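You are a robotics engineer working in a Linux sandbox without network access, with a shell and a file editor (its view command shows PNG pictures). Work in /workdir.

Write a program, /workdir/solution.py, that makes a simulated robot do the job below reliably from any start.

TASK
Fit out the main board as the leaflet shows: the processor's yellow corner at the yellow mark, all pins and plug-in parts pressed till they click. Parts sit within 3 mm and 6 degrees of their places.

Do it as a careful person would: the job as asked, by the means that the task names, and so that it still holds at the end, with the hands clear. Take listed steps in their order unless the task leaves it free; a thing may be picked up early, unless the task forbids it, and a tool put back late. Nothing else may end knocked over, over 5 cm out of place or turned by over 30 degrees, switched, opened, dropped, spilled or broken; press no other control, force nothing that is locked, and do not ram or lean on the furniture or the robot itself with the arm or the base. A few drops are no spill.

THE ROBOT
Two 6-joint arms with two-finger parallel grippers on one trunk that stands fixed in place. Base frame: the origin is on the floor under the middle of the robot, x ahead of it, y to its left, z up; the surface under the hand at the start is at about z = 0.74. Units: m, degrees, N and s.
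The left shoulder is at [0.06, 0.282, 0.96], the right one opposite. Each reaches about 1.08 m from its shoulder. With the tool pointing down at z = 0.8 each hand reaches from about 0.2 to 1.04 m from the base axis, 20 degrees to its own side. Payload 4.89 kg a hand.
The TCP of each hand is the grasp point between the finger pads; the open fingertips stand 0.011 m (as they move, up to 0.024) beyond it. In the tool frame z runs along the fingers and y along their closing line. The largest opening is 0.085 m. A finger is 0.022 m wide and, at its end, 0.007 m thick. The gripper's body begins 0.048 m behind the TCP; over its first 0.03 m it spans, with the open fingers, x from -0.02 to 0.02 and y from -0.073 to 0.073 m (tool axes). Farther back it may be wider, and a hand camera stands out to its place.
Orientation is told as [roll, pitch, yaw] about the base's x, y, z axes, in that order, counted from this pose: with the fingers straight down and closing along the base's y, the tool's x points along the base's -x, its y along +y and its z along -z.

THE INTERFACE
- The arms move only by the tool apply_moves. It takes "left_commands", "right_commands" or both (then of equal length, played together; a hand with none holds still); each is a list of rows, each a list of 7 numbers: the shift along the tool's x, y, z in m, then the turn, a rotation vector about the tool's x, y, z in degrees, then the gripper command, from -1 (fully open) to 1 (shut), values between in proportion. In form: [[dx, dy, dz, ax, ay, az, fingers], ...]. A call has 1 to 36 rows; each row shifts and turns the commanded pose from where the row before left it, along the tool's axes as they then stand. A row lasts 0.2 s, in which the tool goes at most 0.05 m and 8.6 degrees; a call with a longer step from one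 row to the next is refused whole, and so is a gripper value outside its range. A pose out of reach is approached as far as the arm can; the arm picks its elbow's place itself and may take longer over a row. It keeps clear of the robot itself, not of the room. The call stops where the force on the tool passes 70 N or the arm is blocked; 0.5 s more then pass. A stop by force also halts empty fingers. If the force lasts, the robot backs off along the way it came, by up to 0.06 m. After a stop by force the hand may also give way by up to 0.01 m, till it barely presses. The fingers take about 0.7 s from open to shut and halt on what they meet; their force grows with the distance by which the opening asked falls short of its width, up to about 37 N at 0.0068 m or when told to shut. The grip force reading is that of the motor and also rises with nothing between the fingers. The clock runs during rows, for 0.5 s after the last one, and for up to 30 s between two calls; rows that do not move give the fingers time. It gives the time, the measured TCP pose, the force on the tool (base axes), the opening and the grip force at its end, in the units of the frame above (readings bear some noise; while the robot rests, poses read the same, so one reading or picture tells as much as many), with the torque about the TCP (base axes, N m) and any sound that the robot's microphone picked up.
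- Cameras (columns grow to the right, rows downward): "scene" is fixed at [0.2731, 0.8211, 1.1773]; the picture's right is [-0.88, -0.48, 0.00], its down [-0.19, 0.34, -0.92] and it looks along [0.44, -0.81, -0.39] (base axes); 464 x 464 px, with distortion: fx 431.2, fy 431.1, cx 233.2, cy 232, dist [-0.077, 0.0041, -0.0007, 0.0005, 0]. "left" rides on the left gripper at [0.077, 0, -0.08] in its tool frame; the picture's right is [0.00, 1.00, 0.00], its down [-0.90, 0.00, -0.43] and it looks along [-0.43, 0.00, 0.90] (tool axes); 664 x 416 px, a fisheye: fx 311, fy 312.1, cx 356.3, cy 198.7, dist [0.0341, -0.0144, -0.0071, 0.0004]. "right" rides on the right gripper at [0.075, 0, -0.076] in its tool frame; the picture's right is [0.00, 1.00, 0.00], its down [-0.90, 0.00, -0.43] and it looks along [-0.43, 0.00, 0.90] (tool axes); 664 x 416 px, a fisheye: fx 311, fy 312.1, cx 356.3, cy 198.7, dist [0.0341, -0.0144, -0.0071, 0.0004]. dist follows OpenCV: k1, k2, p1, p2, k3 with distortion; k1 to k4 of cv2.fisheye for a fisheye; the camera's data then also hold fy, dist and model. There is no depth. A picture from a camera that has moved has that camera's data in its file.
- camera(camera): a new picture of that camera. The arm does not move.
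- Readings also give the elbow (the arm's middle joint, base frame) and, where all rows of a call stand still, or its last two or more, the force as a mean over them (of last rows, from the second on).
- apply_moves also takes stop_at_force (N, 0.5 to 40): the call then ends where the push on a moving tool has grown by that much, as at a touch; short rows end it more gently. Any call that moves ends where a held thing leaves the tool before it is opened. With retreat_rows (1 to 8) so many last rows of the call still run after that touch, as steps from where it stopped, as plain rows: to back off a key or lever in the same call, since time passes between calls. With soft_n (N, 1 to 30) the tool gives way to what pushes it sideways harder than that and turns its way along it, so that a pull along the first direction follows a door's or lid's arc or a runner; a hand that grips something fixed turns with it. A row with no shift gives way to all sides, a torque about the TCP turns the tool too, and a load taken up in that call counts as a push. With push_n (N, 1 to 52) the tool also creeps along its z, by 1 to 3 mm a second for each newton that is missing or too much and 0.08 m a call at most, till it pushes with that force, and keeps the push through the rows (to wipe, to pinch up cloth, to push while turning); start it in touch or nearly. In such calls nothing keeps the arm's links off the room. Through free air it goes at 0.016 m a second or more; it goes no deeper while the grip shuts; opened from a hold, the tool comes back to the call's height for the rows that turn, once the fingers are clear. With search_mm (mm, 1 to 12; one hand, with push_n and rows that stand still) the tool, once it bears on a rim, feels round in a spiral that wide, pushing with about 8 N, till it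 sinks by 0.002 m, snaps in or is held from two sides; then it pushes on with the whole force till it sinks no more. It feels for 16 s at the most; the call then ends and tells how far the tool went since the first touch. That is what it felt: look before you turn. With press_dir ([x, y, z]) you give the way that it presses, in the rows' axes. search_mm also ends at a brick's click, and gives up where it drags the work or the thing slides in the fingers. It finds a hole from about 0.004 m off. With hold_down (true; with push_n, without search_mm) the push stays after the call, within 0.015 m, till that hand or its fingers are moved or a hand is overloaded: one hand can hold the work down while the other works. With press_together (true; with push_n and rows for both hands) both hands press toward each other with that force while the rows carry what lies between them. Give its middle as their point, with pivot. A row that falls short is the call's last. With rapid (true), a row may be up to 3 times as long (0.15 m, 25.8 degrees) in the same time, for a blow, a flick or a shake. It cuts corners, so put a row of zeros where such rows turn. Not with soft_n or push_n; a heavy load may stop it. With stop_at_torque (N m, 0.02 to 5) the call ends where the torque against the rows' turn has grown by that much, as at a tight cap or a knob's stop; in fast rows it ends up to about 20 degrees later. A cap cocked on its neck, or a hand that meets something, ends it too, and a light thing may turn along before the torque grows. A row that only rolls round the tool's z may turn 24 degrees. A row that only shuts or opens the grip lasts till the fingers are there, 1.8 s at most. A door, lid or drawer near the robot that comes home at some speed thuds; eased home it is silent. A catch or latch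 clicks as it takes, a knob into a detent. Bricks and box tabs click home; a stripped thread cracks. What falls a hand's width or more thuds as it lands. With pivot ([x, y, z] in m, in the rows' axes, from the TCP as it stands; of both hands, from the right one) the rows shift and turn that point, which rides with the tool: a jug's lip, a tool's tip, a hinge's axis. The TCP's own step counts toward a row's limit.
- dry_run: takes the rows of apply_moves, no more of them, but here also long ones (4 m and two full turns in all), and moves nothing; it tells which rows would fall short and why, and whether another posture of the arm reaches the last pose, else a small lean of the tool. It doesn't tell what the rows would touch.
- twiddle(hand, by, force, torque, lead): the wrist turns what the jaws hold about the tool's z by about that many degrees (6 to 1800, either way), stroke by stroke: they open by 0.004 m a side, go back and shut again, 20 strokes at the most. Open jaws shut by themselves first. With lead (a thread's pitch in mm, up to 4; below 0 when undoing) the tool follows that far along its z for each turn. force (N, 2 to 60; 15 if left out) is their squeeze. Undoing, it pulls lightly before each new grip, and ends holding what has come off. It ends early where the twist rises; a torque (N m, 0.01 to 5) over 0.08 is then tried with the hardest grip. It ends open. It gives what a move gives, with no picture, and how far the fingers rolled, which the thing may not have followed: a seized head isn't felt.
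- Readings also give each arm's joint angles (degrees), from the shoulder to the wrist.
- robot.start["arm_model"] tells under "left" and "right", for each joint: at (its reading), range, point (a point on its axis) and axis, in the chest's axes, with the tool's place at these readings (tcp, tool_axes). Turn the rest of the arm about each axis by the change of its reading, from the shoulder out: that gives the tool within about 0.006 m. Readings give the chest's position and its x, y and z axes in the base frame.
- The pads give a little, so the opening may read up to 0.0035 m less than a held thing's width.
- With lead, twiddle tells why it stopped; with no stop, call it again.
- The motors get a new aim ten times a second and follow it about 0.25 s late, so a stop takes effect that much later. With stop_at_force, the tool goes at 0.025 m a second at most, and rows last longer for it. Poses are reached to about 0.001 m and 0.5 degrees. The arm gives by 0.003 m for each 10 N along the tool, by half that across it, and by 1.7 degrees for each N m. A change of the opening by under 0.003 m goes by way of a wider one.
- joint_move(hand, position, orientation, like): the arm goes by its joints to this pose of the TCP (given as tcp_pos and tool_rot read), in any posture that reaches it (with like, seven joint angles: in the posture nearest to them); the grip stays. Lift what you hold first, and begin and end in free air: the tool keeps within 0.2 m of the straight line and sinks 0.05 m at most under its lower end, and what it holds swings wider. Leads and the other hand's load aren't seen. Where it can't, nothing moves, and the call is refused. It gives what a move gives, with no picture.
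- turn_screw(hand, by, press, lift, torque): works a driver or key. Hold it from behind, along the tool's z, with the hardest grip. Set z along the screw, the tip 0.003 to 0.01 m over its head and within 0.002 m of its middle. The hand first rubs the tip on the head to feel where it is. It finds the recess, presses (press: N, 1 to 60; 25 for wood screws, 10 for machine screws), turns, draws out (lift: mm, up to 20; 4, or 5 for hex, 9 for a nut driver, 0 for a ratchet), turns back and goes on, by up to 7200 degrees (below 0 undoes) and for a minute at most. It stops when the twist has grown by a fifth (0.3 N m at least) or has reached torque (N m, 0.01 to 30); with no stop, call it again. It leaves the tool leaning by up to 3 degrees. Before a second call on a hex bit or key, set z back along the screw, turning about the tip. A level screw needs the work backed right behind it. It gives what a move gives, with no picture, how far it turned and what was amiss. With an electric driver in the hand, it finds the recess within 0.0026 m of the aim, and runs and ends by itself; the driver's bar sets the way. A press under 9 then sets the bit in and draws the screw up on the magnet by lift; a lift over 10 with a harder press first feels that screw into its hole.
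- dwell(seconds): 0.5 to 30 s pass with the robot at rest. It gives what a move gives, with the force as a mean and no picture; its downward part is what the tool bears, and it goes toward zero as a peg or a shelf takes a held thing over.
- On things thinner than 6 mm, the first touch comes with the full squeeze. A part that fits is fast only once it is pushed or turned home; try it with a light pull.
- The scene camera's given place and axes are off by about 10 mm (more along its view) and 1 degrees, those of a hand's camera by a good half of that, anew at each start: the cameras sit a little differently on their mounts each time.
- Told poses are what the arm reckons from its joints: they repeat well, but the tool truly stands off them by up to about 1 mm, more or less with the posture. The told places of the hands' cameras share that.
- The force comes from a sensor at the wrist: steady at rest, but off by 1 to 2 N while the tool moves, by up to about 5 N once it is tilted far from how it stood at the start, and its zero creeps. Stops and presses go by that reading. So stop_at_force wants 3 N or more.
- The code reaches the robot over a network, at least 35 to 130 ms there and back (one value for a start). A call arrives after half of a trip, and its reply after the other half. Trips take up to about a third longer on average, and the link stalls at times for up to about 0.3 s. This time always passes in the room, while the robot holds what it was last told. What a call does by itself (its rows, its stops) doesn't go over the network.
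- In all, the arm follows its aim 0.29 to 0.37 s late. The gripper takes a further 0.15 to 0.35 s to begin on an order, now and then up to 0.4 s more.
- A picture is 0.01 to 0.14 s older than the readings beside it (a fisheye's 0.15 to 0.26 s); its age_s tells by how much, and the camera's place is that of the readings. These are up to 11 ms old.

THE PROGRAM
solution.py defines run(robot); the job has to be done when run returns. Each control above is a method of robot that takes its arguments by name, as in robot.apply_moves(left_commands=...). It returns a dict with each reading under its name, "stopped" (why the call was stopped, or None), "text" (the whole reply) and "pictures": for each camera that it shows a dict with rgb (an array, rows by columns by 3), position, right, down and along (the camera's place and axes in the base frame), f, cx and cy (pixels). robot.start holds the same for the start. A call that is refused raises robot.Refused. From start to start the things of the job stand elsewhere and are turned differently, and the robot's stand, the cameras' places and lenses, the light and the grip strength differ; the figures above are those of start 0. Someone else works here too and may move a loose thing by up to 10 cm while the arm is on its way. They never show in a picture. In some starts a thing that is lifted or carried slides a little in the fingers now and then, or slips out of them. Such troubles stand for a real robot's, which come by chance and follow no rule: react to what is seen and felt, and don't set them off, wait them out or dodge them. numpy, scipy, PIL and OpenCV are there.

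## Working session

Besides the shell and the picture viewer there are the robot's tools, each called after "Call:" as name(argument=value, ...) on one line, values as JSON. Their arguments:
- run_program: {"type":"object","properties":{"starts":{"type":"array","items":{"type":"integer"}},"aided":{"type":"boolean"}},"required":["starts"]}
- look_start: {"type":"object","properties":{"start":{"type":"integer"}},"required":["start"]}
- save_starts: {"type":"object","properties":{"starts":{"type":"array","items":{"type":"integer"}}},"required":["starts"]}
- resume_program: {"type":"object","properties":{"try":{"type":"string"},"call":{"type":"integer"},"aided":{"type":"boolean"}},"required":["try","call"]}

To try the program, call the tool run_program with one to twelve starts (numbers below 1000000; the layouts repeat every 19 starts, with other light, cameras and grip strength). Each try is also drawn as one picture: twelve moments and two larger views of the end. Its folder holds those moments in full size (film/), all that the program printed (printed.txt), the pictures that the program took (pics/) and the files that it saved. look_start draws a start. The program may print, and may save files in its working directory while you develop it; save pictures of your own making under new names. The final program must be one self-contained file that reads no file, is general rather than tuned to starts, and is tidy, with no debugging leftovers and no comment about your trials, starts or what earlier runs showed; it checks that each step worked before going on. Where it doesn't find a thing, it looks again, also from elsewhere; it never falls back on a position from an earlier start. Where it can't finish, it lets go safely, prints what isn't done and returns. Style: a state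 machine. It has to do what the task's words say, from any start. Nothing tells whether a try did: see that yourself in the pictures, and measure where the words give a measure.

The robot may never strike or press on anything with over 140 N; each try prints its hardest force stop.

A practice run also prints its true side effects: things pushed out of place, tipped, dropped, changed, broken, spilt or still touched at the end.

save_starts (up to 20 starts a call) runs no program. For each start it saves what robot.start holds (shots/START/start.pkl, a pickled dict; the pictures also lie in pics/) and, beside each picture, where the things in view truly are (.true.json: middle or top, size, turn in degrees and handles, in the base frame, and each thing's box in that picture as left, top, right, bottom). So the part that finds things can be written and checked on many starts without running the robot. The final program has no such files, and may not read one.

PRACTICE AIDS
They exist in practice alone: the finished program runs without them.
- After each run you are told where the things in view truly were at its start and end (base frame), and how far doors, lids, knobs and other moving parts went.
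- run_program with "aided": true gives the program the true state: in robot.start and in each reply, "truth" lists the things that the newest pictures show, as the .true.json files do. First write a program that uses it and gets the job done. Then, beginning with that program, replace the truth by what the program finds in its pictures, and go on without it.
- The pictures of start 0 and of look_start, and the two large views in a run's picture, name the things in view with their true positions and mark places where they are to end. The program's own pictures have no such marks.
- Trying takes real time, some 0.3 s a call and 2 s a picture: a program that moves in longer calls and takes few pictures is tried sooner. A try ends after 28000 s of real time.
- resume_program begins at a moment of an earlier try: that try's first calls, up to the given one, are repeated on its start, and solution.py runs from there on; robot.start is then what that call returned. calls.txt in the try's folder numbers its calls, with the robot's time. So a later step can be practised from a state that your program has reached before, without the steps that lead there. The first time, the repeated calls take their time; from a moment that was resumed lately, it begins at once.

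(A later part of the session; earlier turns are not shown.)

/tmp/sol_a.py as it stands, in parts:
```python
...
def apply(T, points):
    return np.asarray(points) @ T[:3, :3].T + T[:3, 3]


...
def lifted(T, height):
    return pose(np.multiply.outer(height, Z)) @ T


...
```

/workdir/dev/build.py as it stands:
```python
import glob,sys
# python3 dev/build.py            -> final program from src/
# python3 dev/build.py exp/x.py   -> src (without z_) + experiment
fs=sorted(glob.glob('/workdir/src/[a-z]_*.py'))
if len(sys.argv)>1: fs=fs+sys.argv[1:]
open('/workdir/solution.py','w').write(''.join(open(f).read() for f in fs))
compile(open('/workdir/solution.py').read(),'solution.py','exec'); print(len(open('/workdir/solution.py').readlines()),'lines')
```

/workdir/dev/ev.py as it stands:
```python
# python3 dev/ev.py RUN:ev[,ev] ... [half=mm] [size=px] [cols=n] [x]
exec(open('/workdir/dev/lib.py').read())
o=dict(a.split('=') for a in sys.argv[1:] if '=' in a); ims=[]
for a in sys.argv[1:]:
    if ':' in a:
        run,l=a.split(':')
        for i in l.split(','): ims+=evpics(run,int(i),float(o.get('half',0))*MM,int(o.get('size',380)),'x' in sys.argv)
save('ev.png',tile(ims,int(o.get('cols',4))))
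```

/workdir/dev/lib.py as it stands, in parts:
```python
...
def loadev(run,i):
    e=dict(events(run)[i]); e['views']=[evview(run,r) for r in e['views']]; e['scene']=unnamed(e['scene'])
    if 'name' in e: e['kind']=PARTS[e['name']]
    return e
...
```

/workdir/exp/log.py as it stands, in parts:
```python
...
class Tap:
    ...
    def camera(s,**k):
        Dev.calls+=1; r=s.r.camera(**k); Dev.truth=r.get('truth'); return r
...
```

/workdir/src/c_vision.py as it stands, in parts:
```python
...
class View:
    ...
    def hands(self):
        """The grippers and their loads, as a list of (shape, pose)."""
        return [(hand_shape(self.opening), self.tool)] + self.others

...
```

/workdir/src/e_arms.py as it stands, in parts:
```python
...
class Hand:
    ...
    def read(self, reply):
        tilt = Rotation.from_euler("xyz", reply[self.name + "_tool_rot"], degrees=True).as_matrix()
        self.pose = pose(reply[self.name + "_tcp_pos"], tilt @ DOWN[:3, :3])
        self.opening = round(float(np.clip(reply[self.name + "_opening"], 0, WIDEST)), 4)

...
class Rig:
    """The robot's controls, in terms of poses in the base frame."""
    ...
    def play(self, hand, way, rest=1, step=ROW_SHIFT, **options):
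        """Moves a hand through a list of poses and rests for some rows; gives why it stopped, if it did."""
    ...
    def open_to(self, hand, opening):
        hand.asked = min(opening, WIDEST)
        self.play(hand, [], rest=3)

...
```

```bash
cd /workdir; python3 dev/drops.py '018_*' | cut -c1-260; grep -n "coin cell" runs/018_start48/log.txt | head -5 | cut -c1-150; L=$(grep -n "== CHOOSE.*coin cell" runs/018_start48/log.txt | head -1 | cut -d: -f1); sed -n "$L,+75p" runs/018_start48/log.txt | cut -c1-190
```

```text
018_start48 t2352 snaps 8 CAPPED  coin cell[675-1156 r6 n1 sv5 sd0 SKIPPED], disk modu[1156-1862 r15 n3 sv3 sd0 SKIPPED], boot stic[1862-2100 r4 n0 sv4 sd0 SKIPPED], security [2100-2352 r4 n0 sv1 sd1]
018_start49 t1259 snaps 16   processor[83-235 r1 n0 sv1 sd0], sound car[973-1110 r2 n0 sv0 sd0], network c[1110-1220 r1 n0 sv0 sd0]
018_start50 t1313 snaps 16   processor[80-215 r1 n0 sv1 sd0], narrow he[579-638 r1 n0 sv0 sd0]
018_start51 t1343 snaps 16   buzzer[636-892 r4 n0 sv0 sd1]
018_start52 t1130 snaps 16   
018_start53 t1149 snaps 16   
018_start54 t1245 snaps 16   
018_start55 t1219 snaps 16   
018_start56 t1512 snaps 16   narrow he[564-686 r4 n0 sv0 sd1]
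018_start57 t1287 snaps 16   switch[624-698 r1 n0 sv0 sd0], buzzer[698-816 r4 n0 sv0 sd1]
259:  675.1 #313 == CHOOSE  [('coin cell', (-99, -20, 0.6))] cpu 147 mem 397
272:  702.1 #325   RECOVER the coin cell slipped out of the fingers 
301:  766.8 #353   RECOVER the coin cell slipped out of the fingers 
314:  865.7 #407    stock 16 views; missing ['boot stick', 'coin cell'] mounts ['(-1.5 -2.0 -3.0)(-0.2 0.3 0.3)', '(1.4 2.7 -4.1)(0.3 -0.1 0.3)']
315:  865.7 #407   RECOVER the coin cell is not to be seen 
  675.1 #313 == CHOOSE  [('coin cell', (-99, -20, 0.6))] cpu 147 mem 397
  675.1 #313   LOOK  
  675.1 #313    plan left 7.1 [w3 tip(-0,0,12) v4.1 t2 g6.5 s0.0 c4.9]
  680.5 #315   APPROACH  
  682.1 #316      l 3 {} moved (0.0 0.0 0.1)  F (2.4 -0.6 -0.8) op 16.7/16.2  
  686.0 #318    sight True held (-1.0 -1.2 1.9)(0.1 1.5 0.4) ev36 score 0.48/33
  686.0 #318    plan left 6.3 [w3 tip(-0,0,12) v4.1 t0 g6.5 s0.0 c4.0]
  686.0 #318   PICK  
  690.5 #320      l 7 {'stop_at_force': 5} moved (0.2 -0.7 -28.7)  F (-0.1 -0.3 0.7) op 16.7/16.2  
  692.2 #321      l 3 {} moved (0.0 0.0 0.1)  F (-0.1 -0.6 0.8) op 3.1/0.0  
  694.1 #322   CARRY  
  694.1 #322   ALIGN  w3 tip(-0,-0,12) v4.1 t0 g6.5 s0.0 c2.4
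  700.6 #324      l 8 {} moved (72.0 -74.6 37.1)  F (-0.2 -0.4 0.3) op 0.0/0.0 stopped in row 7 (left hand): the held thing left the tool 
  702.1 #325   RECOVER the coin cell slipped out of the fingers 
  702.1 #325   SEARCH  
  706.5 #329    seek (688.1 154.4 755.0) (613.4 229.0 753.3) ev37 score 0.33/22
  706.5 #329   LOOK  
  706.5 #329    plan left 16.5 [w3 tip(1,-0,15) v2.5 t18 g4.0 s0.0 c11.9]
  714.7 #331   APPROACH  
  716.7 #332      l 3 {} moved (0.0 0.0 0.1)  F (-2.1 -0.6 1.4) op 10.9/11.2  
  720.7 #334    sight True  (12.5 3.5 -5.6)(-33.1 49.5 21.6) ev38 score 0.16/32
  720.7 #334    plan left 47.9 [w20 tip(-0,-3,19) v2.9 t23 g1.6 s0.4 c25.9]
  720.7 #334   NUDGE  
  724.5 #335      l 3 {} moved (0.0 0.0 0.1)  F (0.3 -1.1 0.2) op 0.0/0.0  
  728.5 #337      l 8 {'stop_at_force': 3} moved (0.3 -0.2 -18.9)  F (-0.4 -0.5 0.8) op 0.0/0.0  
  731.4 #338      l 11 {'push_n': 4, 'soft_n': 6} moved (6.1 -37.3 -5.2)  F (-1.1 2.4 3.9) op 0.0/0.0  
  733.0 #339   LOOK  
  733.0 #339    plan left 42.3 [w20 tip(-0,-4,18) v2.4 t10 g4.0 s0.2 c20.3]
  736.5 #341   APPROACH  
  738.6 #342      l 3 {} moved (0.0 0.1 0.0)  F (-1.4 -0.9 -0.3) op 27.9/28.0  
  742.2 #344    sight True  (-15.2 35.7 5.7)(-0.1 -73.1 -2.2) ev39 score 0.41/33
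  742.2 #344    plan left 9.9 [w3 tip(2,0,13) v4.0 t7 g6.5 s0.0 c6.5]
  742.2 #344   APPROACH  
  745.8 #345      l 3 {} moved (0.0 0.0 0.0)  F (-0.8 0.3 0.9) op 16.0/16.2  
  750.2 #347    sight True  (-0.5 -1.9 2.7)(25.8 2.8 4.0) ev40 score 0.47/54
  750.2 #347    plan left 6.9 [w3 tip(0,-0,12) v4.1 t14 g6.5 s0.0 c4.7]
  750.2 #347   PICK  
  756.2 #349      l 7 {'stop_at_force': 5} moved (0.8 7.3 -26.2)  F (-1.1 -1.1 1.0) op 16.0/16.2  
  757.9 #350      l 3 {} moved (0.2 0.0 0.0)  F (-0.6 -0.6 0.8) op 3.1/0.0  
  759.8 #351   CARRY  
  759.8 #351   ALIGN  w3 tip(0,-0,13) v4.1 t0 g6.5 s0.0 c2.1
  765.4 #352      l 29 {} moved (69.4 -66.9 40.7)  F (-0.3 -0.5 0.3) op 0.0/0.0 stopped in row 25 (left hand): the held thing left the tool 
  766.8 #353   RECOVER the coin cell slipped out of the fingers 
  766.8 #353   SEARCH  
  771.5 #357    seek (684.8 157.4 755.0) None ev41 score 0.05/35
  783.1 #361    seek (684.8 157.4 755.0) (607.1 75.2 741.8) ev42 score 0.20/34
  783.1 #361   LOOK  
  783.1 #361    plan None
  797.3 #365    sight False  (0.0 -0.0 0.0)(0.0 0.0 0.0) ev43 score 0.02/46
  797.3 #365   SEARCH  
  806.0 #369    seek (607.1 75.2 755.0) None ev44 score 0.04/51
  817.8 #373    seek (607.1 75.2 755.0) None ev45 score 0.05/100
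  817.8 #373   SURVEY  
  826.3 #374      l 3 {} moved (0.0 0.0 0.1)  F (-2.0 -0.7 1.5) op 85.3/85.0  
  848.1 #391      r 3 {} moved (0.0 0.0 0.0)  F (-0.2 0.4 -0.8) op 85.3/85.0  
  865.7 #407    stock 16 views; missing ['boot stick', 'coin cell'] mounts ['(-1.5 -2.0 -3.0)(-0.2 0.3 0.3)', '(1.4 2.7 -4.1)(0.3 -0.1 0.3)']
  865.7 #407   RECOVER the coin cell is not to be seen 
  865.7 #407 == CHOOSE  [('coin cell', (-99, -20, 0.6))] cpu 232 mem 417
  865.7 #407   SURVEY  
  929.5 #439    stock 16 views; missing ['security module', 'coin cell'] mounts ['(-1.5 -2.0 -3.0)(-0.2 0.3 0.3)', '(1.4 2.7 -4.1)(0.3 -0.1 0.3)']
  929.5 #439   RECOVER the coin cell is not to be seen 
  929.5 #439 == CHOOSE  [('coin cell', (-99, -20, 0.6))] cpu 267 mem 417
  929.5 #439   SURVEY  
  993.0 #471    stock 16 views; missing ['security module'] mounts ['(-1.5 -2.0 -3.0)(-0.2 0.3 0.3)', '(1.4 2.7 -4.1)(0.3 -0.1 0.3)']
  993.0 #471 == CHOOSE  [('coin cell', (-99, -20, 0.6))] cpu 297 mem 421
  993.0 #471   LOOK  
  993.0 #471    plan left 23.8 [w3 tip(5,-0,16) v1.9 t22 g6.5 s0.0 c16.6]
 1024.7 #473   APPROACH  
 1026.9 #474      l 3 {} moved (0.0 0.0 0.1)  F (1.2 0.7 0.8) op 16.3/16.2  
 1030.9 #476    sight False  (0.0 0.0 -0.0)(0.0 0.0 0.0) ev49 score 0.40/35
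 1030.9 #476   SEARCH  
 1038.1 #480    seek (761.0 153.7 755.0) None ev50 score 0.41/29
 1050.9 #484    seek (761.0 153.7 755.0) None ev51 score 0.30/55
 1050.9 #484   SURVEY  
 1058.5 #485      l 3 {} moved (0.0 0.0 -0.1)  F (-0.7 -0.7 0.2) op 85.3/85.0  
 1092.5 #517    stock 16 views; missing ['security module', 'coin cell'] mounts ['(-1.5 -2.0 -3.0)(-0.2 0.3 0.3)', '(1.4 2.7 -4.1)(0.3 -0.1 0.3)']
```

View /workdir/runs/018_start48/film.png

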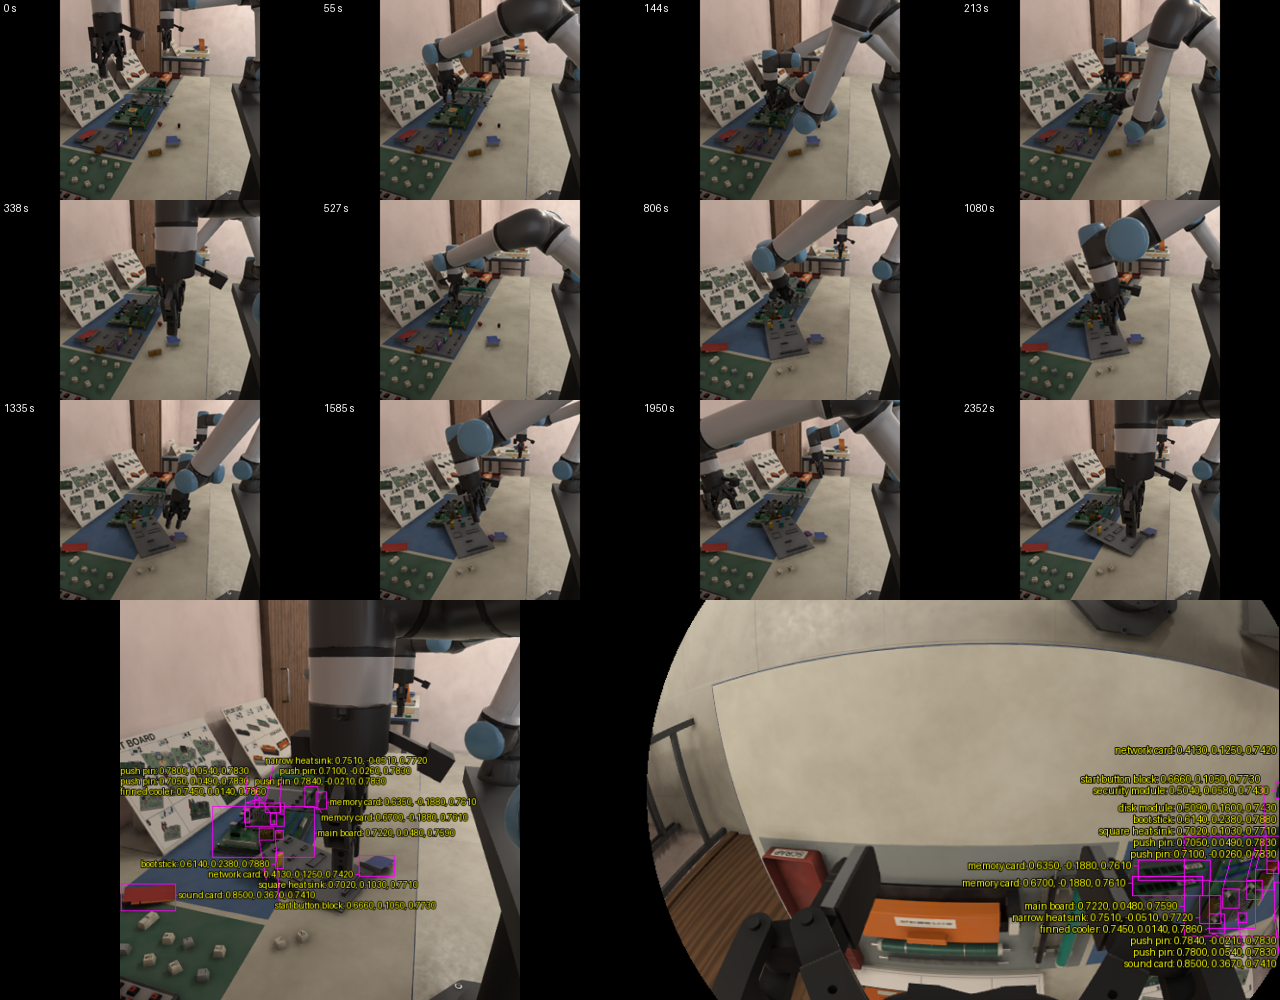

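```bash
cd /workdir; cat dev/pp.py | head -20; python3 dev/pp.py 018_start48:315,318,327,329,331,334,341,344,347,355,357,359; sed -n 313,356p runs/018_start48/calls.txt | cut -c1-170
```

```text
exec(open('/workdir/dev/lib.py').read())
ims=[]
for a in sys.argv[1:]:
    run,cs=a.split(':'); F=picfiles(run)
    for c in cs.split(','):
        im=cv2.imread(F[int(c)])[...,::-1]; im=np.ascontiguousarray((255*(im/255)**0.75).astype(np.uint8)); cv2.putText(im,run[4:]+' #'+c,(4,14),0,0.5,(255,255,0),1); ims.append(im)
save('pp.png',tile(ims,2))
313 675.3 s camera
314 680.5 s apply_moves
315 680.6 s camera
316 682.1 s apply_moves
317 686.0 s apply_moves
318 686.1 s camera
319 688.5 s apply_moves
320 690.5 s apply_moves
321 692.2 s apply_moves
322 694.1 s apply_moves
323 698.7 s apply_moves
324 700.6 s apply_moves
325 702.1 s apply_moves
326 703.8 s apply_moves
327 703.8 s camera
328 706.5 s apply_moves
329 706.6 s camera
330 714.7 s apply_moves
331 714.8 s camera
332 716.7 s apply_moves
333 720.7 s apply_moves
334 720.8 s camera
335 724.5 s apply_moves
336 726.2 s apply_moves
337 728.5 s apply_moves
338 731.4 s apply_moves
339 733.0 s apply_moves
340 736.5 s apply_moves
341 736.6 s camera
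342 738.6 s apply_moves
343 742.2 s apply_moves
344 742.3 s camera
345 745.8 s apply_moves
346 750.2 s apply_moves
347 750.3 s camera
348 754.2 s apply_moves
349 756.2 s apply_moves
350 757.9 s apply_moves
351 759.8 s apply_moves
352 765.4 s apply_moves
353 766.8 s apply_moves
354 768.5 s apply_moves
355 768.6 s camera
356 771.5 s apply_moves
```

View /workdir/v/pp.png

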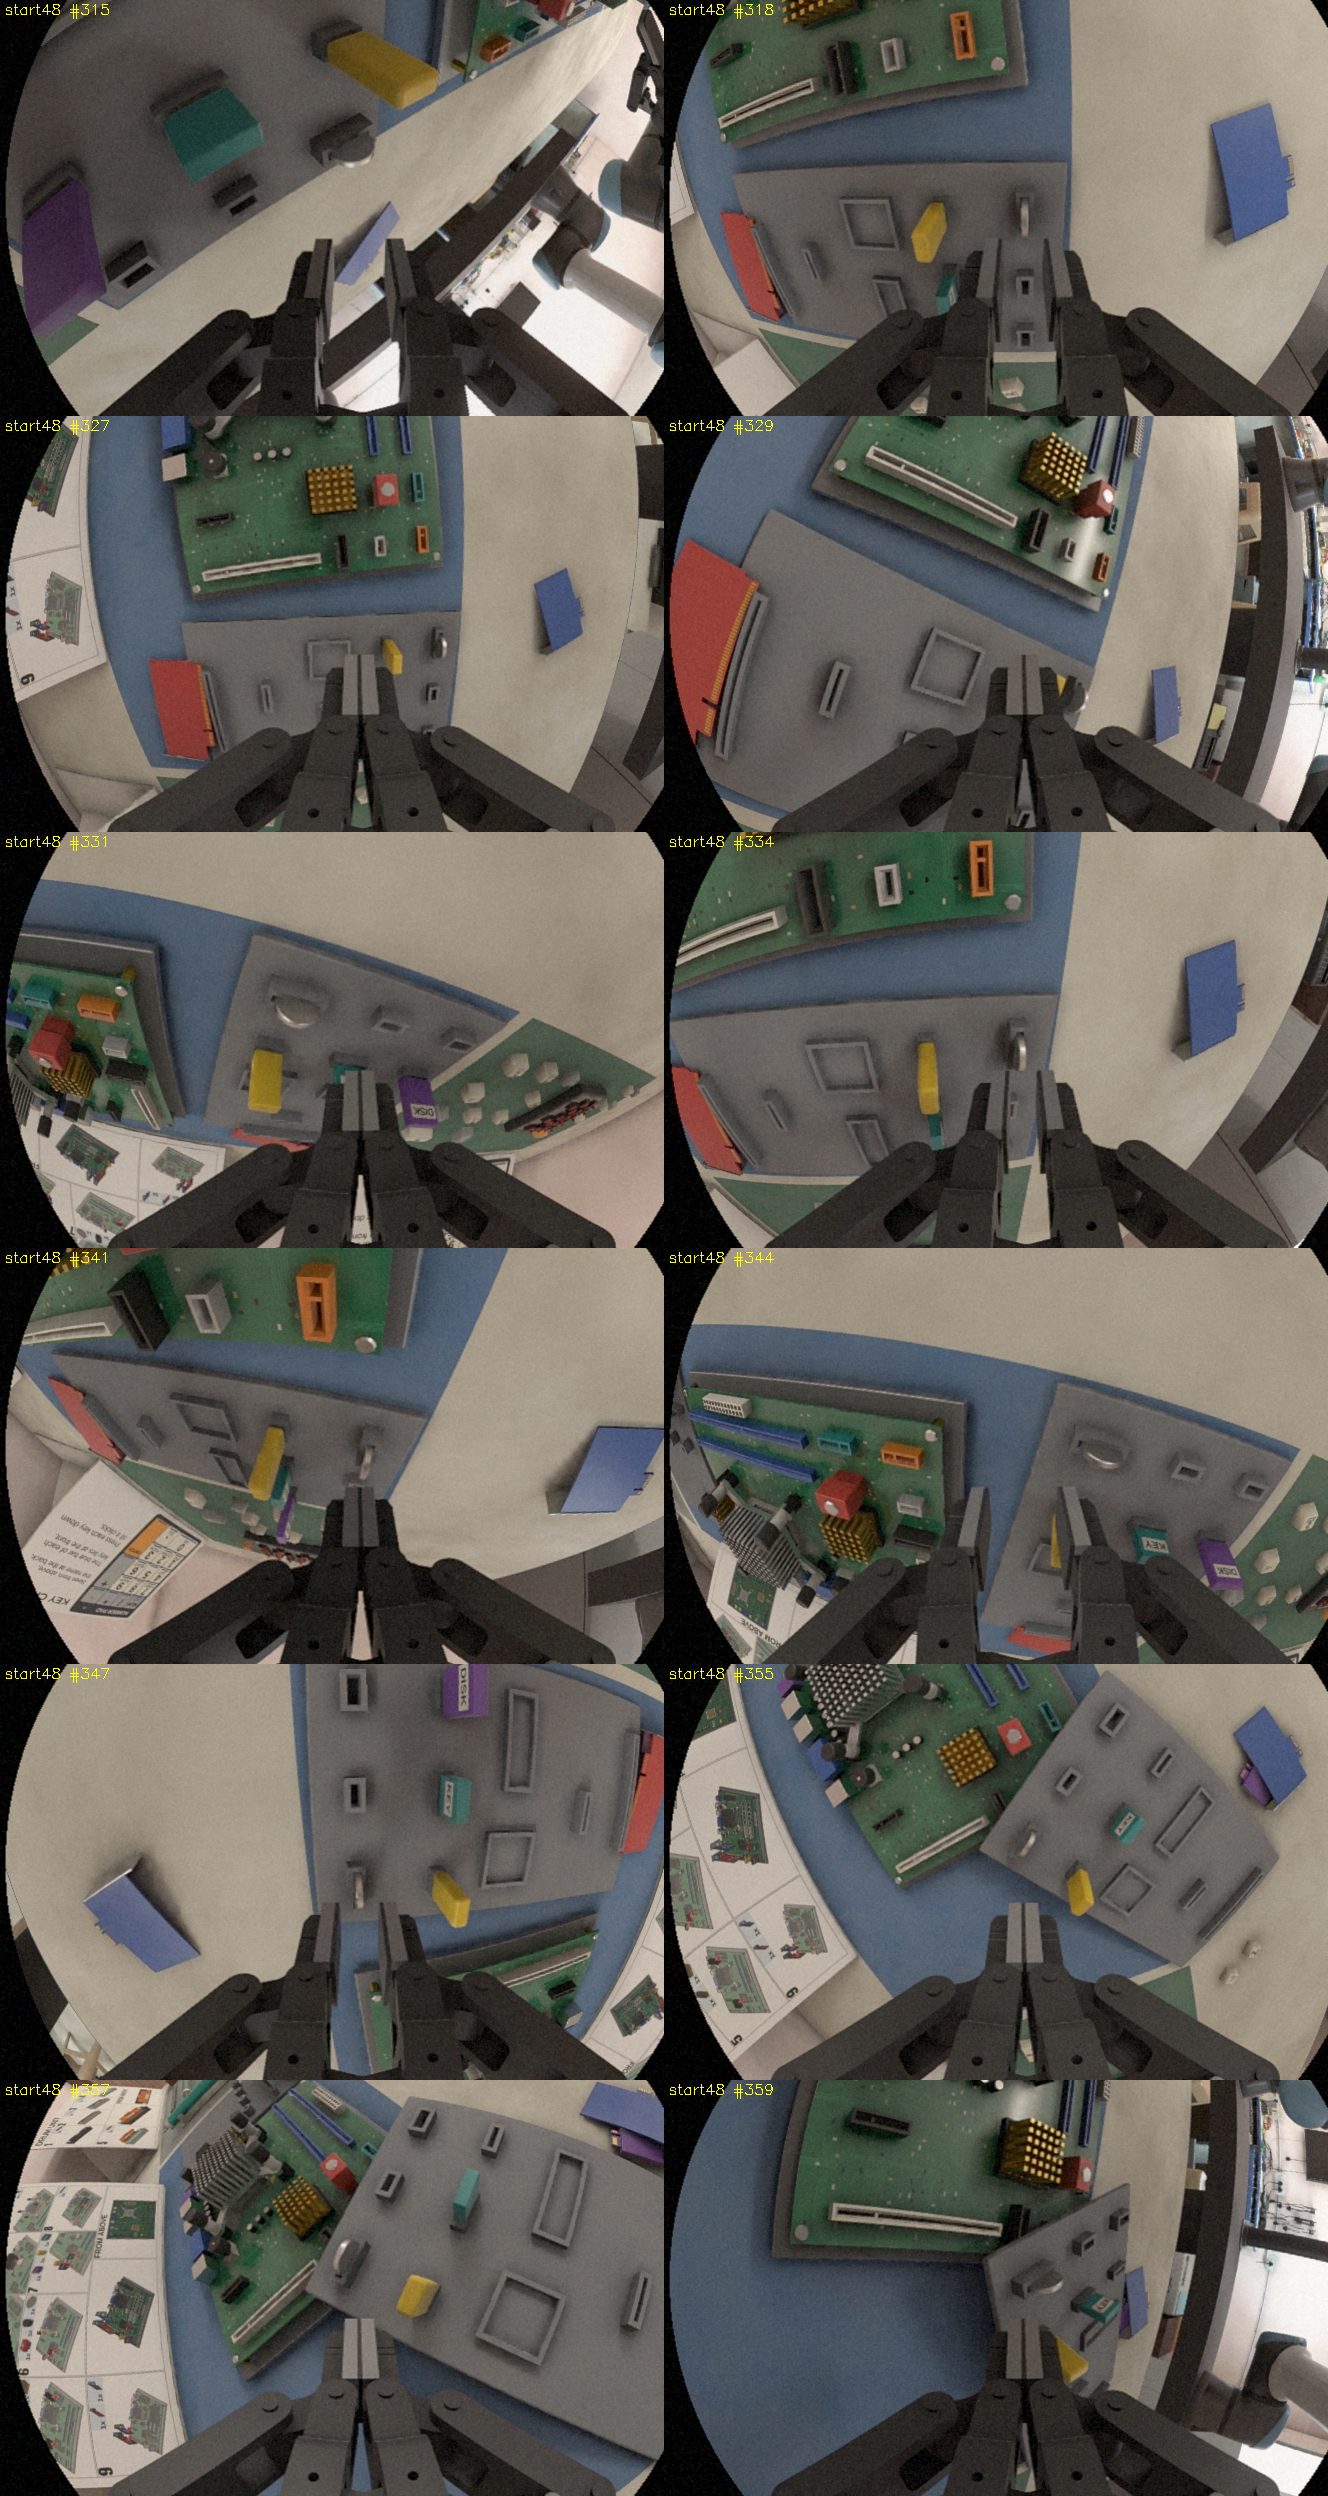

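```bash
cd /workdir; cat > exp/lifttest.py <<'E'
def run(robot):
    rig=Rig.__new__(Rig); rig.robot=robot; rig.clicked=False
    class H(Hand):
        def __init__(s,name,start):
            s.name=name; s.side=1 if name=='left' else -1; s.mirror=np.array([1,-s.side,1]); s.read(start); s.asked=s.opening; s.load=s.exit=None
    rig.hands=[H(n,robot.start) for n in('left','right')]; h=rig.hands[0]
    old=robot.apply_moves
    class T:
        Refused=robot.Refused
        def apply_moves(s,**k):
            r=old(**k); print(len(k['left_commands']),np.round(np.array(r['left_tcp_pos'])*1e3,1),r['left_tool_rot'],'F',r['left_contact_force'],'M',r['left_moment'],'op',r['left_opening'],r['stopped']); return r
    rig.robot=T()
    print(robot.start['left_contact_force'],robot.start['left_moment'])
    rig.play(h,[],rest=3); rig.open_to(h,0); rig.play(h,[],rest=3)
    for k in range(6):
        rig.play(h,[lifted(h.pose,0.004)],rest=3,step=0.004)
    robot.camera(camera='left'); robot.camera(camera='scene')
E
python3 dev/build.py exp/lifttest.py; grep -n "coin" src/b_things.py | cut -c1-220; grep -n "HOLDERS =" -B2 -A42 src/b_things.py | cut -c1-170
```

```text
2697 lines
70:    "coin cell": (24.8, 8, 10.3, "black", (20, 3)), "boot stick": (13.8, 7.5, 7.6, "silver", (9, 3)),
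82:    ("switch", (-61, -52, 0.8)), ("buzzer", (-27, 58, 1.0)), ("coin cell", (-99, -20, 0.6)),
143:    [("switch", (-50, -97, 1.5), 0), ("buzzer", (0, -97, 1.5), 0), ("coin cell", (50, -97, 1.5), 0),
309:    Kind("coin cell", Shape([rod((0, 10), 20, (-1.6, 1.6), "silver", "y")], 1.5), 2, "zy", 9.7, shiny=True),
140-
141-# Where the parts are kept on each tray: the part, the place of its foot and its turn.
142:HOLDERS = [
143-    [("switch", (-50, -97, 1.5), 0), ("buzzer", (0, -97, 1.5), 0), ("coin cell", (50, -97, 1.5), 0),
144-     ("disk module", (-50, -52, 1.5), 0), ("security module", (0, -52, 1.5), 0), ("boot stick", (50, -52, 1.5), 0),
145-     ("network card", (9, 49, 1.5), -90), ("sound card", (-7, 100, 1.5), -90)],
146-    [("memory card", (-0.5, -94.5, 1.5), 0), ("memory card", (-0.5, -59.5, 1.5), 0), ("processor", (-52.3, 67.5, 13), 90)]
147-    + [("push pin", (x, -17.5, 1), 0) for x in (-57, -19, 19, 57)],
148-]
149-TRAYS = [
150-    tray_shape(HOLDERS[0], placed(fence(55, 18.8, 4.6, "grey"), -30, -5) + placed(fence(33, 33, 4.6, "grey"), 40, -5)),
151-    tray_shape(HOLDERS[1], placed([block(22, 22, (0, 13), "grey", False)], -52.3, 67.5)
152-               + [s for x in (-57, -19, 19, 57) for s in (rod((x, -17.5), 13.5, (0, 12), "grey"),
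153-                                                          rod((x, -17.5), 4.8, (12, 12 + PAINT), "dark"))]),
154-]
155-BOARD, ROOM, LEAFLET = board_shape(), room_shape(), leaflet_shape()
156-PLACES = {BOARD: STEPS, **dict(zip(TRAYS, HOLDERS))}
157-MATS = Shape(ROOM.solids[1:4], 8.0)
158-BOARD_Z = TABLE_Z + 19.6 * MM
159-
160-
161-def bevelled(length, width, span, bevel, colour):
162-    """A box with its edges taken off, as two crossed prisms."""
163-    def octagon(x, y):
164-        half = np.array([(x, bevel - y), (x, y - bevel), (x - bevel, y), (bevel - x, y)])
165-        return np.vstack([half, -half])
166-
167-    return [Solid(octagon(length / 2, width / 2), (span[0] + bevel, span[1] - bevel), colour),
168-            Solid(octagon(width / 2, np.ptp(span) / 2) + (0, np.mean(span)), (bevel - length / 2, length / 2 - bevel), colour, "x")]
169-
170-
171-def finned(length, width, top, counts, colour, shade):
172-    """A block of square fins: they stand in each other's shade, and only their tops are bright."""
173-    xs, ys = [np.linspace(1.2 - size / 2, size / 2 - 1.2, n) for size, n in zip((length, width), counts)]
174-    cap = block(2.4, 2.4, (top, top + PAINT), colour)
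175-    return [block(length, width, (0, top), shade)] + [cap.moved(shift(x, y)) for x in xs for y in ys]
176-
177-
178-def heat_sink_shape(length, width, top, counts):
179-    """Seen from the side, the fins stand on their base like the teeth of a comb."""
180-    xs, ys = [np.linspace(1.2 - size / 2, size / 2 - 1.2, n) for size, n in zip((length, width), counts)]
181-    rows = [(2.2, width + 2 * PAINT, shift(x=x)) for x in xs] + [(length + 2 * PAINT, 2.2, shift(y=y)) for y in ys]
182-    teeth = [block(x, y, z, "gold", sharp).moved(place) for x, y, place in rows
183-             for z, sharp in (((5, top - 6), False), ((top - 6, top - 0.2), True))]
184-    base = block(length + 2 * PAINT, width + 2 * PAINT, (-PAINT, 5.5), "gold")
```

Call:
resume_program(try="018_start48", call=320, aided=true)

```text
start 48: the program ran to its end; ended at 705 s after 11 calls; force stops 0; side effects: none; picture: runs/019_start48/film.png
truly, at the start (base frame, m): main board middle [0.722, 0.049, 0.759], turned -86.0 degrees; processor middle [0.797, -0.136, 0.759], turned 0.0 degrees; finned cooler middle [0.808, -0.239, 0.762], turned 114.0 degrees; push pin middle [0.592, -0.167, 0.747], turned 94.0 degrees; push pin middle [0.582, -0.102, 0.746], turned 7.0 degrees; push pin middle [0.712, -0.207, 0.766], turned 90.0 degrees; push pin middle [0.583, -0.303, 0.746], turned 155.0 degrees; memory card middle [0.635, -0.188, 0.761], turned -90.0 degrees; memory card middle [0.67, -0.188, 0.761], turned -90.0 degrees; sound card middle [0.853, 0.277, 0.745], turned 122.0 degrees; network card middle [0.475, 0.211, 0.742], turned 110.0 degrees; square heat sink middle [0.739, 0.358, 0.753], turned 91.0 degrees; narrow heat sink middle [0.523, 0.313, 0.751],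 turned 123.0 degrees; disk module middle [0.665, 0.326, 0.766], turned -92.0 degrees; security module middle [0.664, 0.276, 0.76], turned -92.0 degrees; boot stick middle [0.662, 0.226, 0.766], turned -92.0 degrees
truly, at the end (base frame, m): main board middle [0.722, 0.048, 0.759], turned -86.0 degrees; finned cooler middle [0.745, 0.014, 0.786], turned 4.0 degrees; push pin middle [0.784, -0.021, 0.783], turned 74.0 degrees; push pin middle [0.709, -0.026, 0.783], turned -2.0 degrees; push pin middle [0.705, 0.049, 0.783], turned -56.0 degrees; push pin middle [0.779, 0.054, 0.783], turned 114.0 degrees; memory card middle [0.635, -0.188, 0.761], turned -90.0 degrees; memory card middle [0.67, -0.188, 0.761], turned -90.0 degrees; sound card middle [0.853, 0.277, 0.745], turned 122.0 degrees; network card middle [0.475, 0.211, 0.742], turned 110.0 degrees; square heat sink middle [0.701, 0.103, 0.771], turned 94.0 degrees; narrow heat sink middle [0.751, -0.051, 0.772], turned 93.0 degrees; disk module middle [0.665, 0.326, 0.766], turned -92.0 degrees; security module middle [0.664, 0.276, 0.76], turned -92.0 degrees; boot stick middle [0.662, 0.226, 0.766], turned -92.0 degrees; start button block middle [0.666, 0.105, 0.773], turned -86.0 degrees
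[-0.1, -0.3, 0.7] [0.05, 0.0, 0.02]
3 [616.2 228.1 781.7] [-0.1, 0.4, 88.1] F [-0.1, -0.5, 0.6] M [0.09, -0.01, 0.02] op 0.0167 None
3 [616.1 228.1 781.7] [-0.1, 0.4, 88.0] F [-0.3, -0.3, 0.7] M [0.07, 0.02, 0.02] op 0.0031 None
3 [616.1 228.1 781.7] [-0.1, 0.4, 88.0] F [-0.4, -0.2, 0.8] M [0.05, 0.02, 0.01] op 0.0031 None
5 [616.3 228.3 785.7] [-0.1, 0.4, 88.0] F [-0.1, -0.6, -0.2] M [0.09, 0.01, 0.02] op 0.0031 None
5 [616.3 228.  789.6] [-0.1, 0.4, 88.0] F [-0.3, -0.2, 0.4] M [0.05, -0.06, 0.01] op 0.0031 None
5 [616.1 228.2 793.7] [-0.1, 0.4, 88.0] F [0.1, -1.0, -0.7] M [0.15, 0.02, 0.03] op 0.0031 None
5 [616.  228.  797.8] [-0.1, 0.4, 88.0] F [-0.7, -0.1, 0.0] M [0.03, -0.11, 0.0] op 0.0031 None
5 [616.2 228.3 801.7] [-0.1, 0.4, 88.0] F [-0.5, -0.7, 0.2] M [0.11, -0.07, 0.02] op 0.0 stopped in row 5 (left hand): the held thing left the tool; the commanded pose is now the measured one
5 [615.9 228.2 805.8] [-0.1, 0.4, 88.0] F [-0.7, -1.1, -0.2] M [0.16, -0.1, 0.02] op 0.0 None
```

```bash
cd /workdir; python3 - <<'E'
s=open('exp/lifttest.py').read()
s=s.replace("""    for k in range(6):
        rig.play(h,[lifted(h.pose,0.004)],rest=3,step=0.004)
    robot.camera(camera='left'); robot.camera(camera='scene')""","""    robot.camera(camera='left')
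    for k in range(5):
        rig.play(h,[lifted(h.pose,0.004)],rest=3,step=0.004); robot.camera(camera='left')""")
open('exp/lifttest.py','w').write(s)
E
python3 dev/build.py exp/lifttest.py
```

```text
2697 lines
```

Call:
resume_program(try="018_start48", call=320)

```text
start 48: the program ran to its end; ended at 704 s after 14 calls; force stops 0; side effects: wj cell is still touched; picture: runs/020_start48/film.png
truly, at the start (base frame, m): main board middle [0.722, 0.049, 0.759], turned -86.0 degrees; processor middle [0.797, -0.136, 0.759], turned 0.0 degrees; finned cooler middle [0.808, -0.239, 0.762], turned 114.0 degrees; push pin middle [0.592, -0.167, 0.747], turned 94.0 degrees; push pin middle [0.582, -0.102, 0.746], turned 7.0 degrees; push pin middle [0.712, -0.207, 0.766], turned 90.0 degrees; push pin middle [0.583, -0.303, 0.746], turned 155.0 degrees; memory card middle [0.635, -0.188, 0.761], turned -90.0 degrees; memory card middle [0.67, -0.188, 0.761], turned -90.0 degrees; sound card middle [0.853, 0.277, 0.745], turned 122.0 degrees; network card middle [0.475, 0.211, 0.742], turned 110.0 degrees; square heat sink middle [0.739, 0.358, 0.753], turned 91.0 degrees; narrow heat sink middle [0.523, 0.313, 0.751], turned 123.0 degrees; disk module middle [0.665, 0.326, 0.766], turned -92.0 degrees; security module middle [0.664, 0.276, 0.76], turned -92.0 degrees; boot stick middle [0.662, 0.226, 0.766], turned -92.0 degrees
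truly, at the end (base frame, m): main board middle [0.722, 0.048, 0.759], turned -86.0 degrees; finned cooler middle [0.745, 0.014, 0.786], turned 4.0 degrees; push pin middle [0.784, -0.021, 0.783], turned 74.0 degrees; push pin middle [0.709, -0.026, 0.783], turned -2.0 degrees; push pin middle [0.705, 0.049, 0.783], turned -56.0 degrees; push pin middle [0.779, 0.054, 0.783], turned 114.0 degrees; memory card middle [0.635, -0.188, 0.761], turned -90.0 degrees; memory card middle [0.67, -0.188, 0.761], turned -90.0 degrees; sound card middle [0.853, 0.277, 0.745], turned 122.0 degrees; network card middle [0.475, 0.211, 0.742], turned 110.0 degrees; square heat sink middle [0.701, 0.103, 0.771], turned 94.0 degrees; narrow heat sink middle [0.751, -0.051, 0.772], turned 93.0 degrees; disk module middle [0.665, 0.326, 0.766], turned -92.0 degrees; security module middle [0.664, 0.276, 0.76], turned -92.0 degrees; boot stick middle [0.662, 0.226, 0.766], turned -92.0 degrees; start button block middle [0.666, 0.105, 0.773], turned -86.0 degrees
[-0.1, -0.3, 0.7] [0.05, 0.0, 0.02]
3 [616.2 228.1 781.7] [-0.1, 0.4, 88.1] F [-0.1, -0.5, 0.6] M [0.09, -0.01, 0.02] op 0.0167 None
3 [616.1 228.1 781.7] [-0.1, 0.4, 88.0] F [-0.3, -0.3, 0.7] M [0.07, 0.02, 0.02] op 0.0031 None
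3 [616.1 228.1 781.7] [-0.1, 0.4, 88.0] F [-0.4, -0.2, 0.8] M [0.05, 0.02, 0.01] op 0.0031 None
5 [616.3 228.1 785.6] [-0.1, 0.4, 88.0] F [0.0, -0.8, -0.1] M [0.14, 0.01, 0.02] op 0.0031 None
5 [616.1 228.2 789.7] [-0.1, 0.4, 88.1] F [-0.5, -0.5, 0.3] M [0.09, -0.09, 0.01] op 0.0031 None
5 [616.1 228.3 793.9] [-0.1, 0.4, 88.0] F [-0.2, -1.0, 0.1] M [0.14, -0.02, 0.02] op 0.0031 None
5 [616.1 228.2 798. ] [-0.1, 0.4, 88.0] F [-0.7, -0.6, 0.2] M [0.1, -0.1, 0.01] op 0.0031 None
5 [616.1 228.3 801.8] [-0.1, 0.4, 88.1] F [-0.3, -0.9, -0.1] M [0.15, -0.03, 0.02] op 0.0031 None
```

```bash
cd /workdir; ls runs/020_start48/pics/*.png; python3 - <<'E'
import cv2,glob,numpy as np
F=sorted(glob.glob('/workdir/runs/020_start48/pics/*left.png'))[-6:]
ims=[(255*(cv2.imread(f)[100:340,180:520]/255)**0.65).astype(np.uint8) for f in F]
ims=[cv2.resize(i,None,fx=1.6,fy=1.6,interpolation=cv2.INTER_CUBIC) for i in ims]
cv2.imwrite('/workdir/v/pp.png',np.vstack([np.hstack(ims[:3]),np.hstack(ims[3:])]))
E
```

```text
runs/020_start48/pics/369_left.png
runs/020_start48/pics/371_left.png
runs/020_start48/pics/373_left.png
runs/020_start48/pics/375_left.png
runs/020_start48/pics/377_left.png
runs/020_start48/pics/379_left.png
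```

View /workdir/v/pp.png

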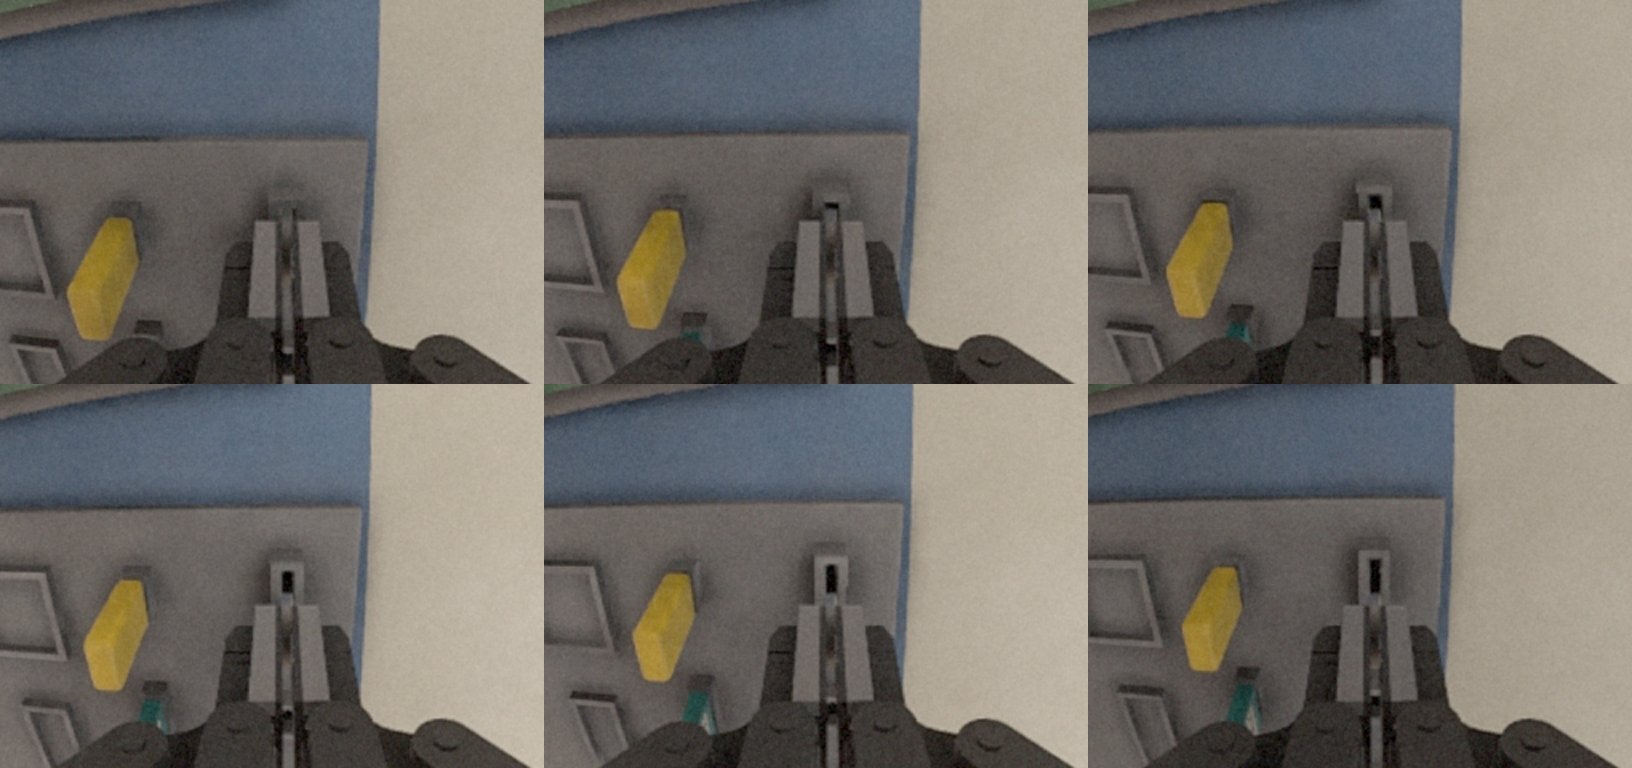

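Call:
resume_program(try="018_start48", call=349)

```text
start 48: the program ran to its end; ended at 769 s after 14 calls; force stops 0; side effects: none; picture: runs/021_start48/film.png
truly, at the start (base frame, m): main board middle [0.722, 0.049, 0.759], turned -86.0 degrees; processor middle [0.797, -0.136, 0.759], turned 0.0 degrees; finned cooler middle [0.808, -0.239, 0.762], turned 114.0 degrees; push pin middle [0.592, -0.167, 0.747], turned 94.0 degrees; push pin middle [0.582, -0.102, 0.746], turned 7.0 degrees; push pin middle [0.712, -0.207, 0.766], turned 90.0 degrees; push pin middle [0.583, -0.303, 0.746], turned 155.0 degrees; memory card middle [0.635, -0.188, 0.761], turned -90.0 degrees; memory card middle [0.67, -0.188, 0.761], turned -90.0 degrees; sound card middle [0.853, 0.277, 0.745], turned 122.0 degrees; network card middle [0.475, 0.211, 0.742], turned 110.0 degrees; square heat sink middle [0.739, 0.358, 0.753], turned 91.0 degrees; narrow heat sink middle [0.523, 0.313, 0.751], turned 123.0 degrees; disk module middle [0.665, 0.326, 0.766], turned -92.0 degrees; security module middle [0.664, 0.276, 0.76], turned -92.0 degrees; boot stick middle [0.662, 0.226, 0.766], turned -92.0 degrees
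truly, at the end (base frame, m): main board middle [0.722, 0.048, 0.759], turned -86.0 degrees; finned cooler middle [0.745, 0.014, 0.786], turned 4.0 degrees; push pin middle [0.784, -0.021, 0.783], turned 74.0 degrees; push pin middle [0.709, -0.026, 0.783], turned -2.0 degrees; push pin middle [0.705, 0.049, 0.783], turned -56.0 degrees; push pin middle [0.779, 0.054, 0.783], turned 114.0 degrees; memory card middle [0.635, -0.188, 0.761], turned -90.0 degrees; memory card middle [0.67, -0.188, 0.761], turned -90.0 degrees; sound card middle [0.853, 0.277, 0.745], turned 122.0 degrees; network card middle [0.475, 0.211, 0.742], turned 110.0 degrees; square heat sink middle [0.701, 0.103, 0.771], turned 94.0 degrees; narrow heat sink middle [0.751, -0.051, 0.772], turned 93.0 degrees; disk module middle [0.665, 0.326, 0.766], turned -92.0 degrees; security module middle [0.664, 0.276, 0.76], turned -92.0 degrees; boot stick middle [0.662, 0.223, 0.766], turned -92.0 degrees; start button block middle [0.666, 0.105, 0.773], turned -86.0 degrees
[-0.9, -1.1, 1.1] [0.12, -0.11, 0.01]
3 [621.9 213.6 781.1] [3.1, 13.9, -89.6] F [-1.2, -0.9, 1.0] M [0.1, -0.15, 0.01] op 0.016 None
3 [621.9 213.6 781.1] [3.1, 13.9, -89.6] F [-0.8, -1.2, 0.9] M [0.13, -0.09, 0.02] op 0.0 None
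3 [621.9 213.6 781.1] [3.1, 13.9, -89.6] F [-0.3, -0.8, 0.8] M [0.08, -0.03, 0.03] op 0.0 None
5 [621.7 213.5 784.8] [3.1, 13.9, -89.6] F [-0.9, -0.5, -0.3] M [0.08, -0.12, 0.0] op 0.0 None
5 [621.7 213.7 788.4] [3.1, 13.9, -89.6] F [-0.8, -0.6, 0.1] M [0.09, -0.09, -0.01] op 0.0 None
5 [621.9 213.7 792.6] [3.1, 13.9, -89.6] F [-0.5, -0.8, -0.6] M [0.14, -0.05, 0.02] op 0.0 None
5 [621.7 213.6 797. ] [3.1, 13.9, -89.6] F [-0.9, -0.6, -0.2] M [0.09, -0.1, 0.0] op 0.0 None
5 [621.9 213.6 801. ] [3.1, 13.9, -89.6] F [-0.6, -0.5, 0.2] M [0.07, -0.08, 0.02] op 0.0 None
```

```bash
cd /workdir; python3 - <<'E'
import cv2,glob,numpy as np
F=sorted(glob.glob('/workdir/runs/021_start48/pics/*left.png'))[-6:]
ims=[(255*(cv2.imread(f)[60:300,180:520]/255)**0.65).astype(np.uint8) for f in F]
ims=[cv2.resize(i,None,fx=1.3,fy=1.3,interpolation=cv2.INTER_CUBIC) for i in ims]
cv2.imwrite('/workdir/v/pp.png',np.vstack([np.hstack(ims[:3]),np.hstack(ims[3:])]))
E
python3 dev/ev.py 018_start48:36,37,38,39,40 half=20 size=260 cols=6 x; python3 - <<'E'
exec(open('/workdir/dev/lib.py').read())
for i in range(36,41):
    e=loadev('018_start48',i); T=e['pose']; print(i,(apply(T,e['kind'].shape.middle)*1e3).round(1),'axis',T[:3,1].round(3))
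E
```

```text
36 [616.  228.1 755.6] axis [ 1.   -0.03  0.  ]
37 [613.4 229.  753.3] axis [-0.97 -0.07  0.24]
38 [626.  232.5 747.8] axis [-0.4   0.02  0.92]
39 [616.9 230.9 753.5] axis [-0.99  0.05 -0.11]
40 [616.4 229.  756.1] axis [-1.    0.01 -0.05]
```

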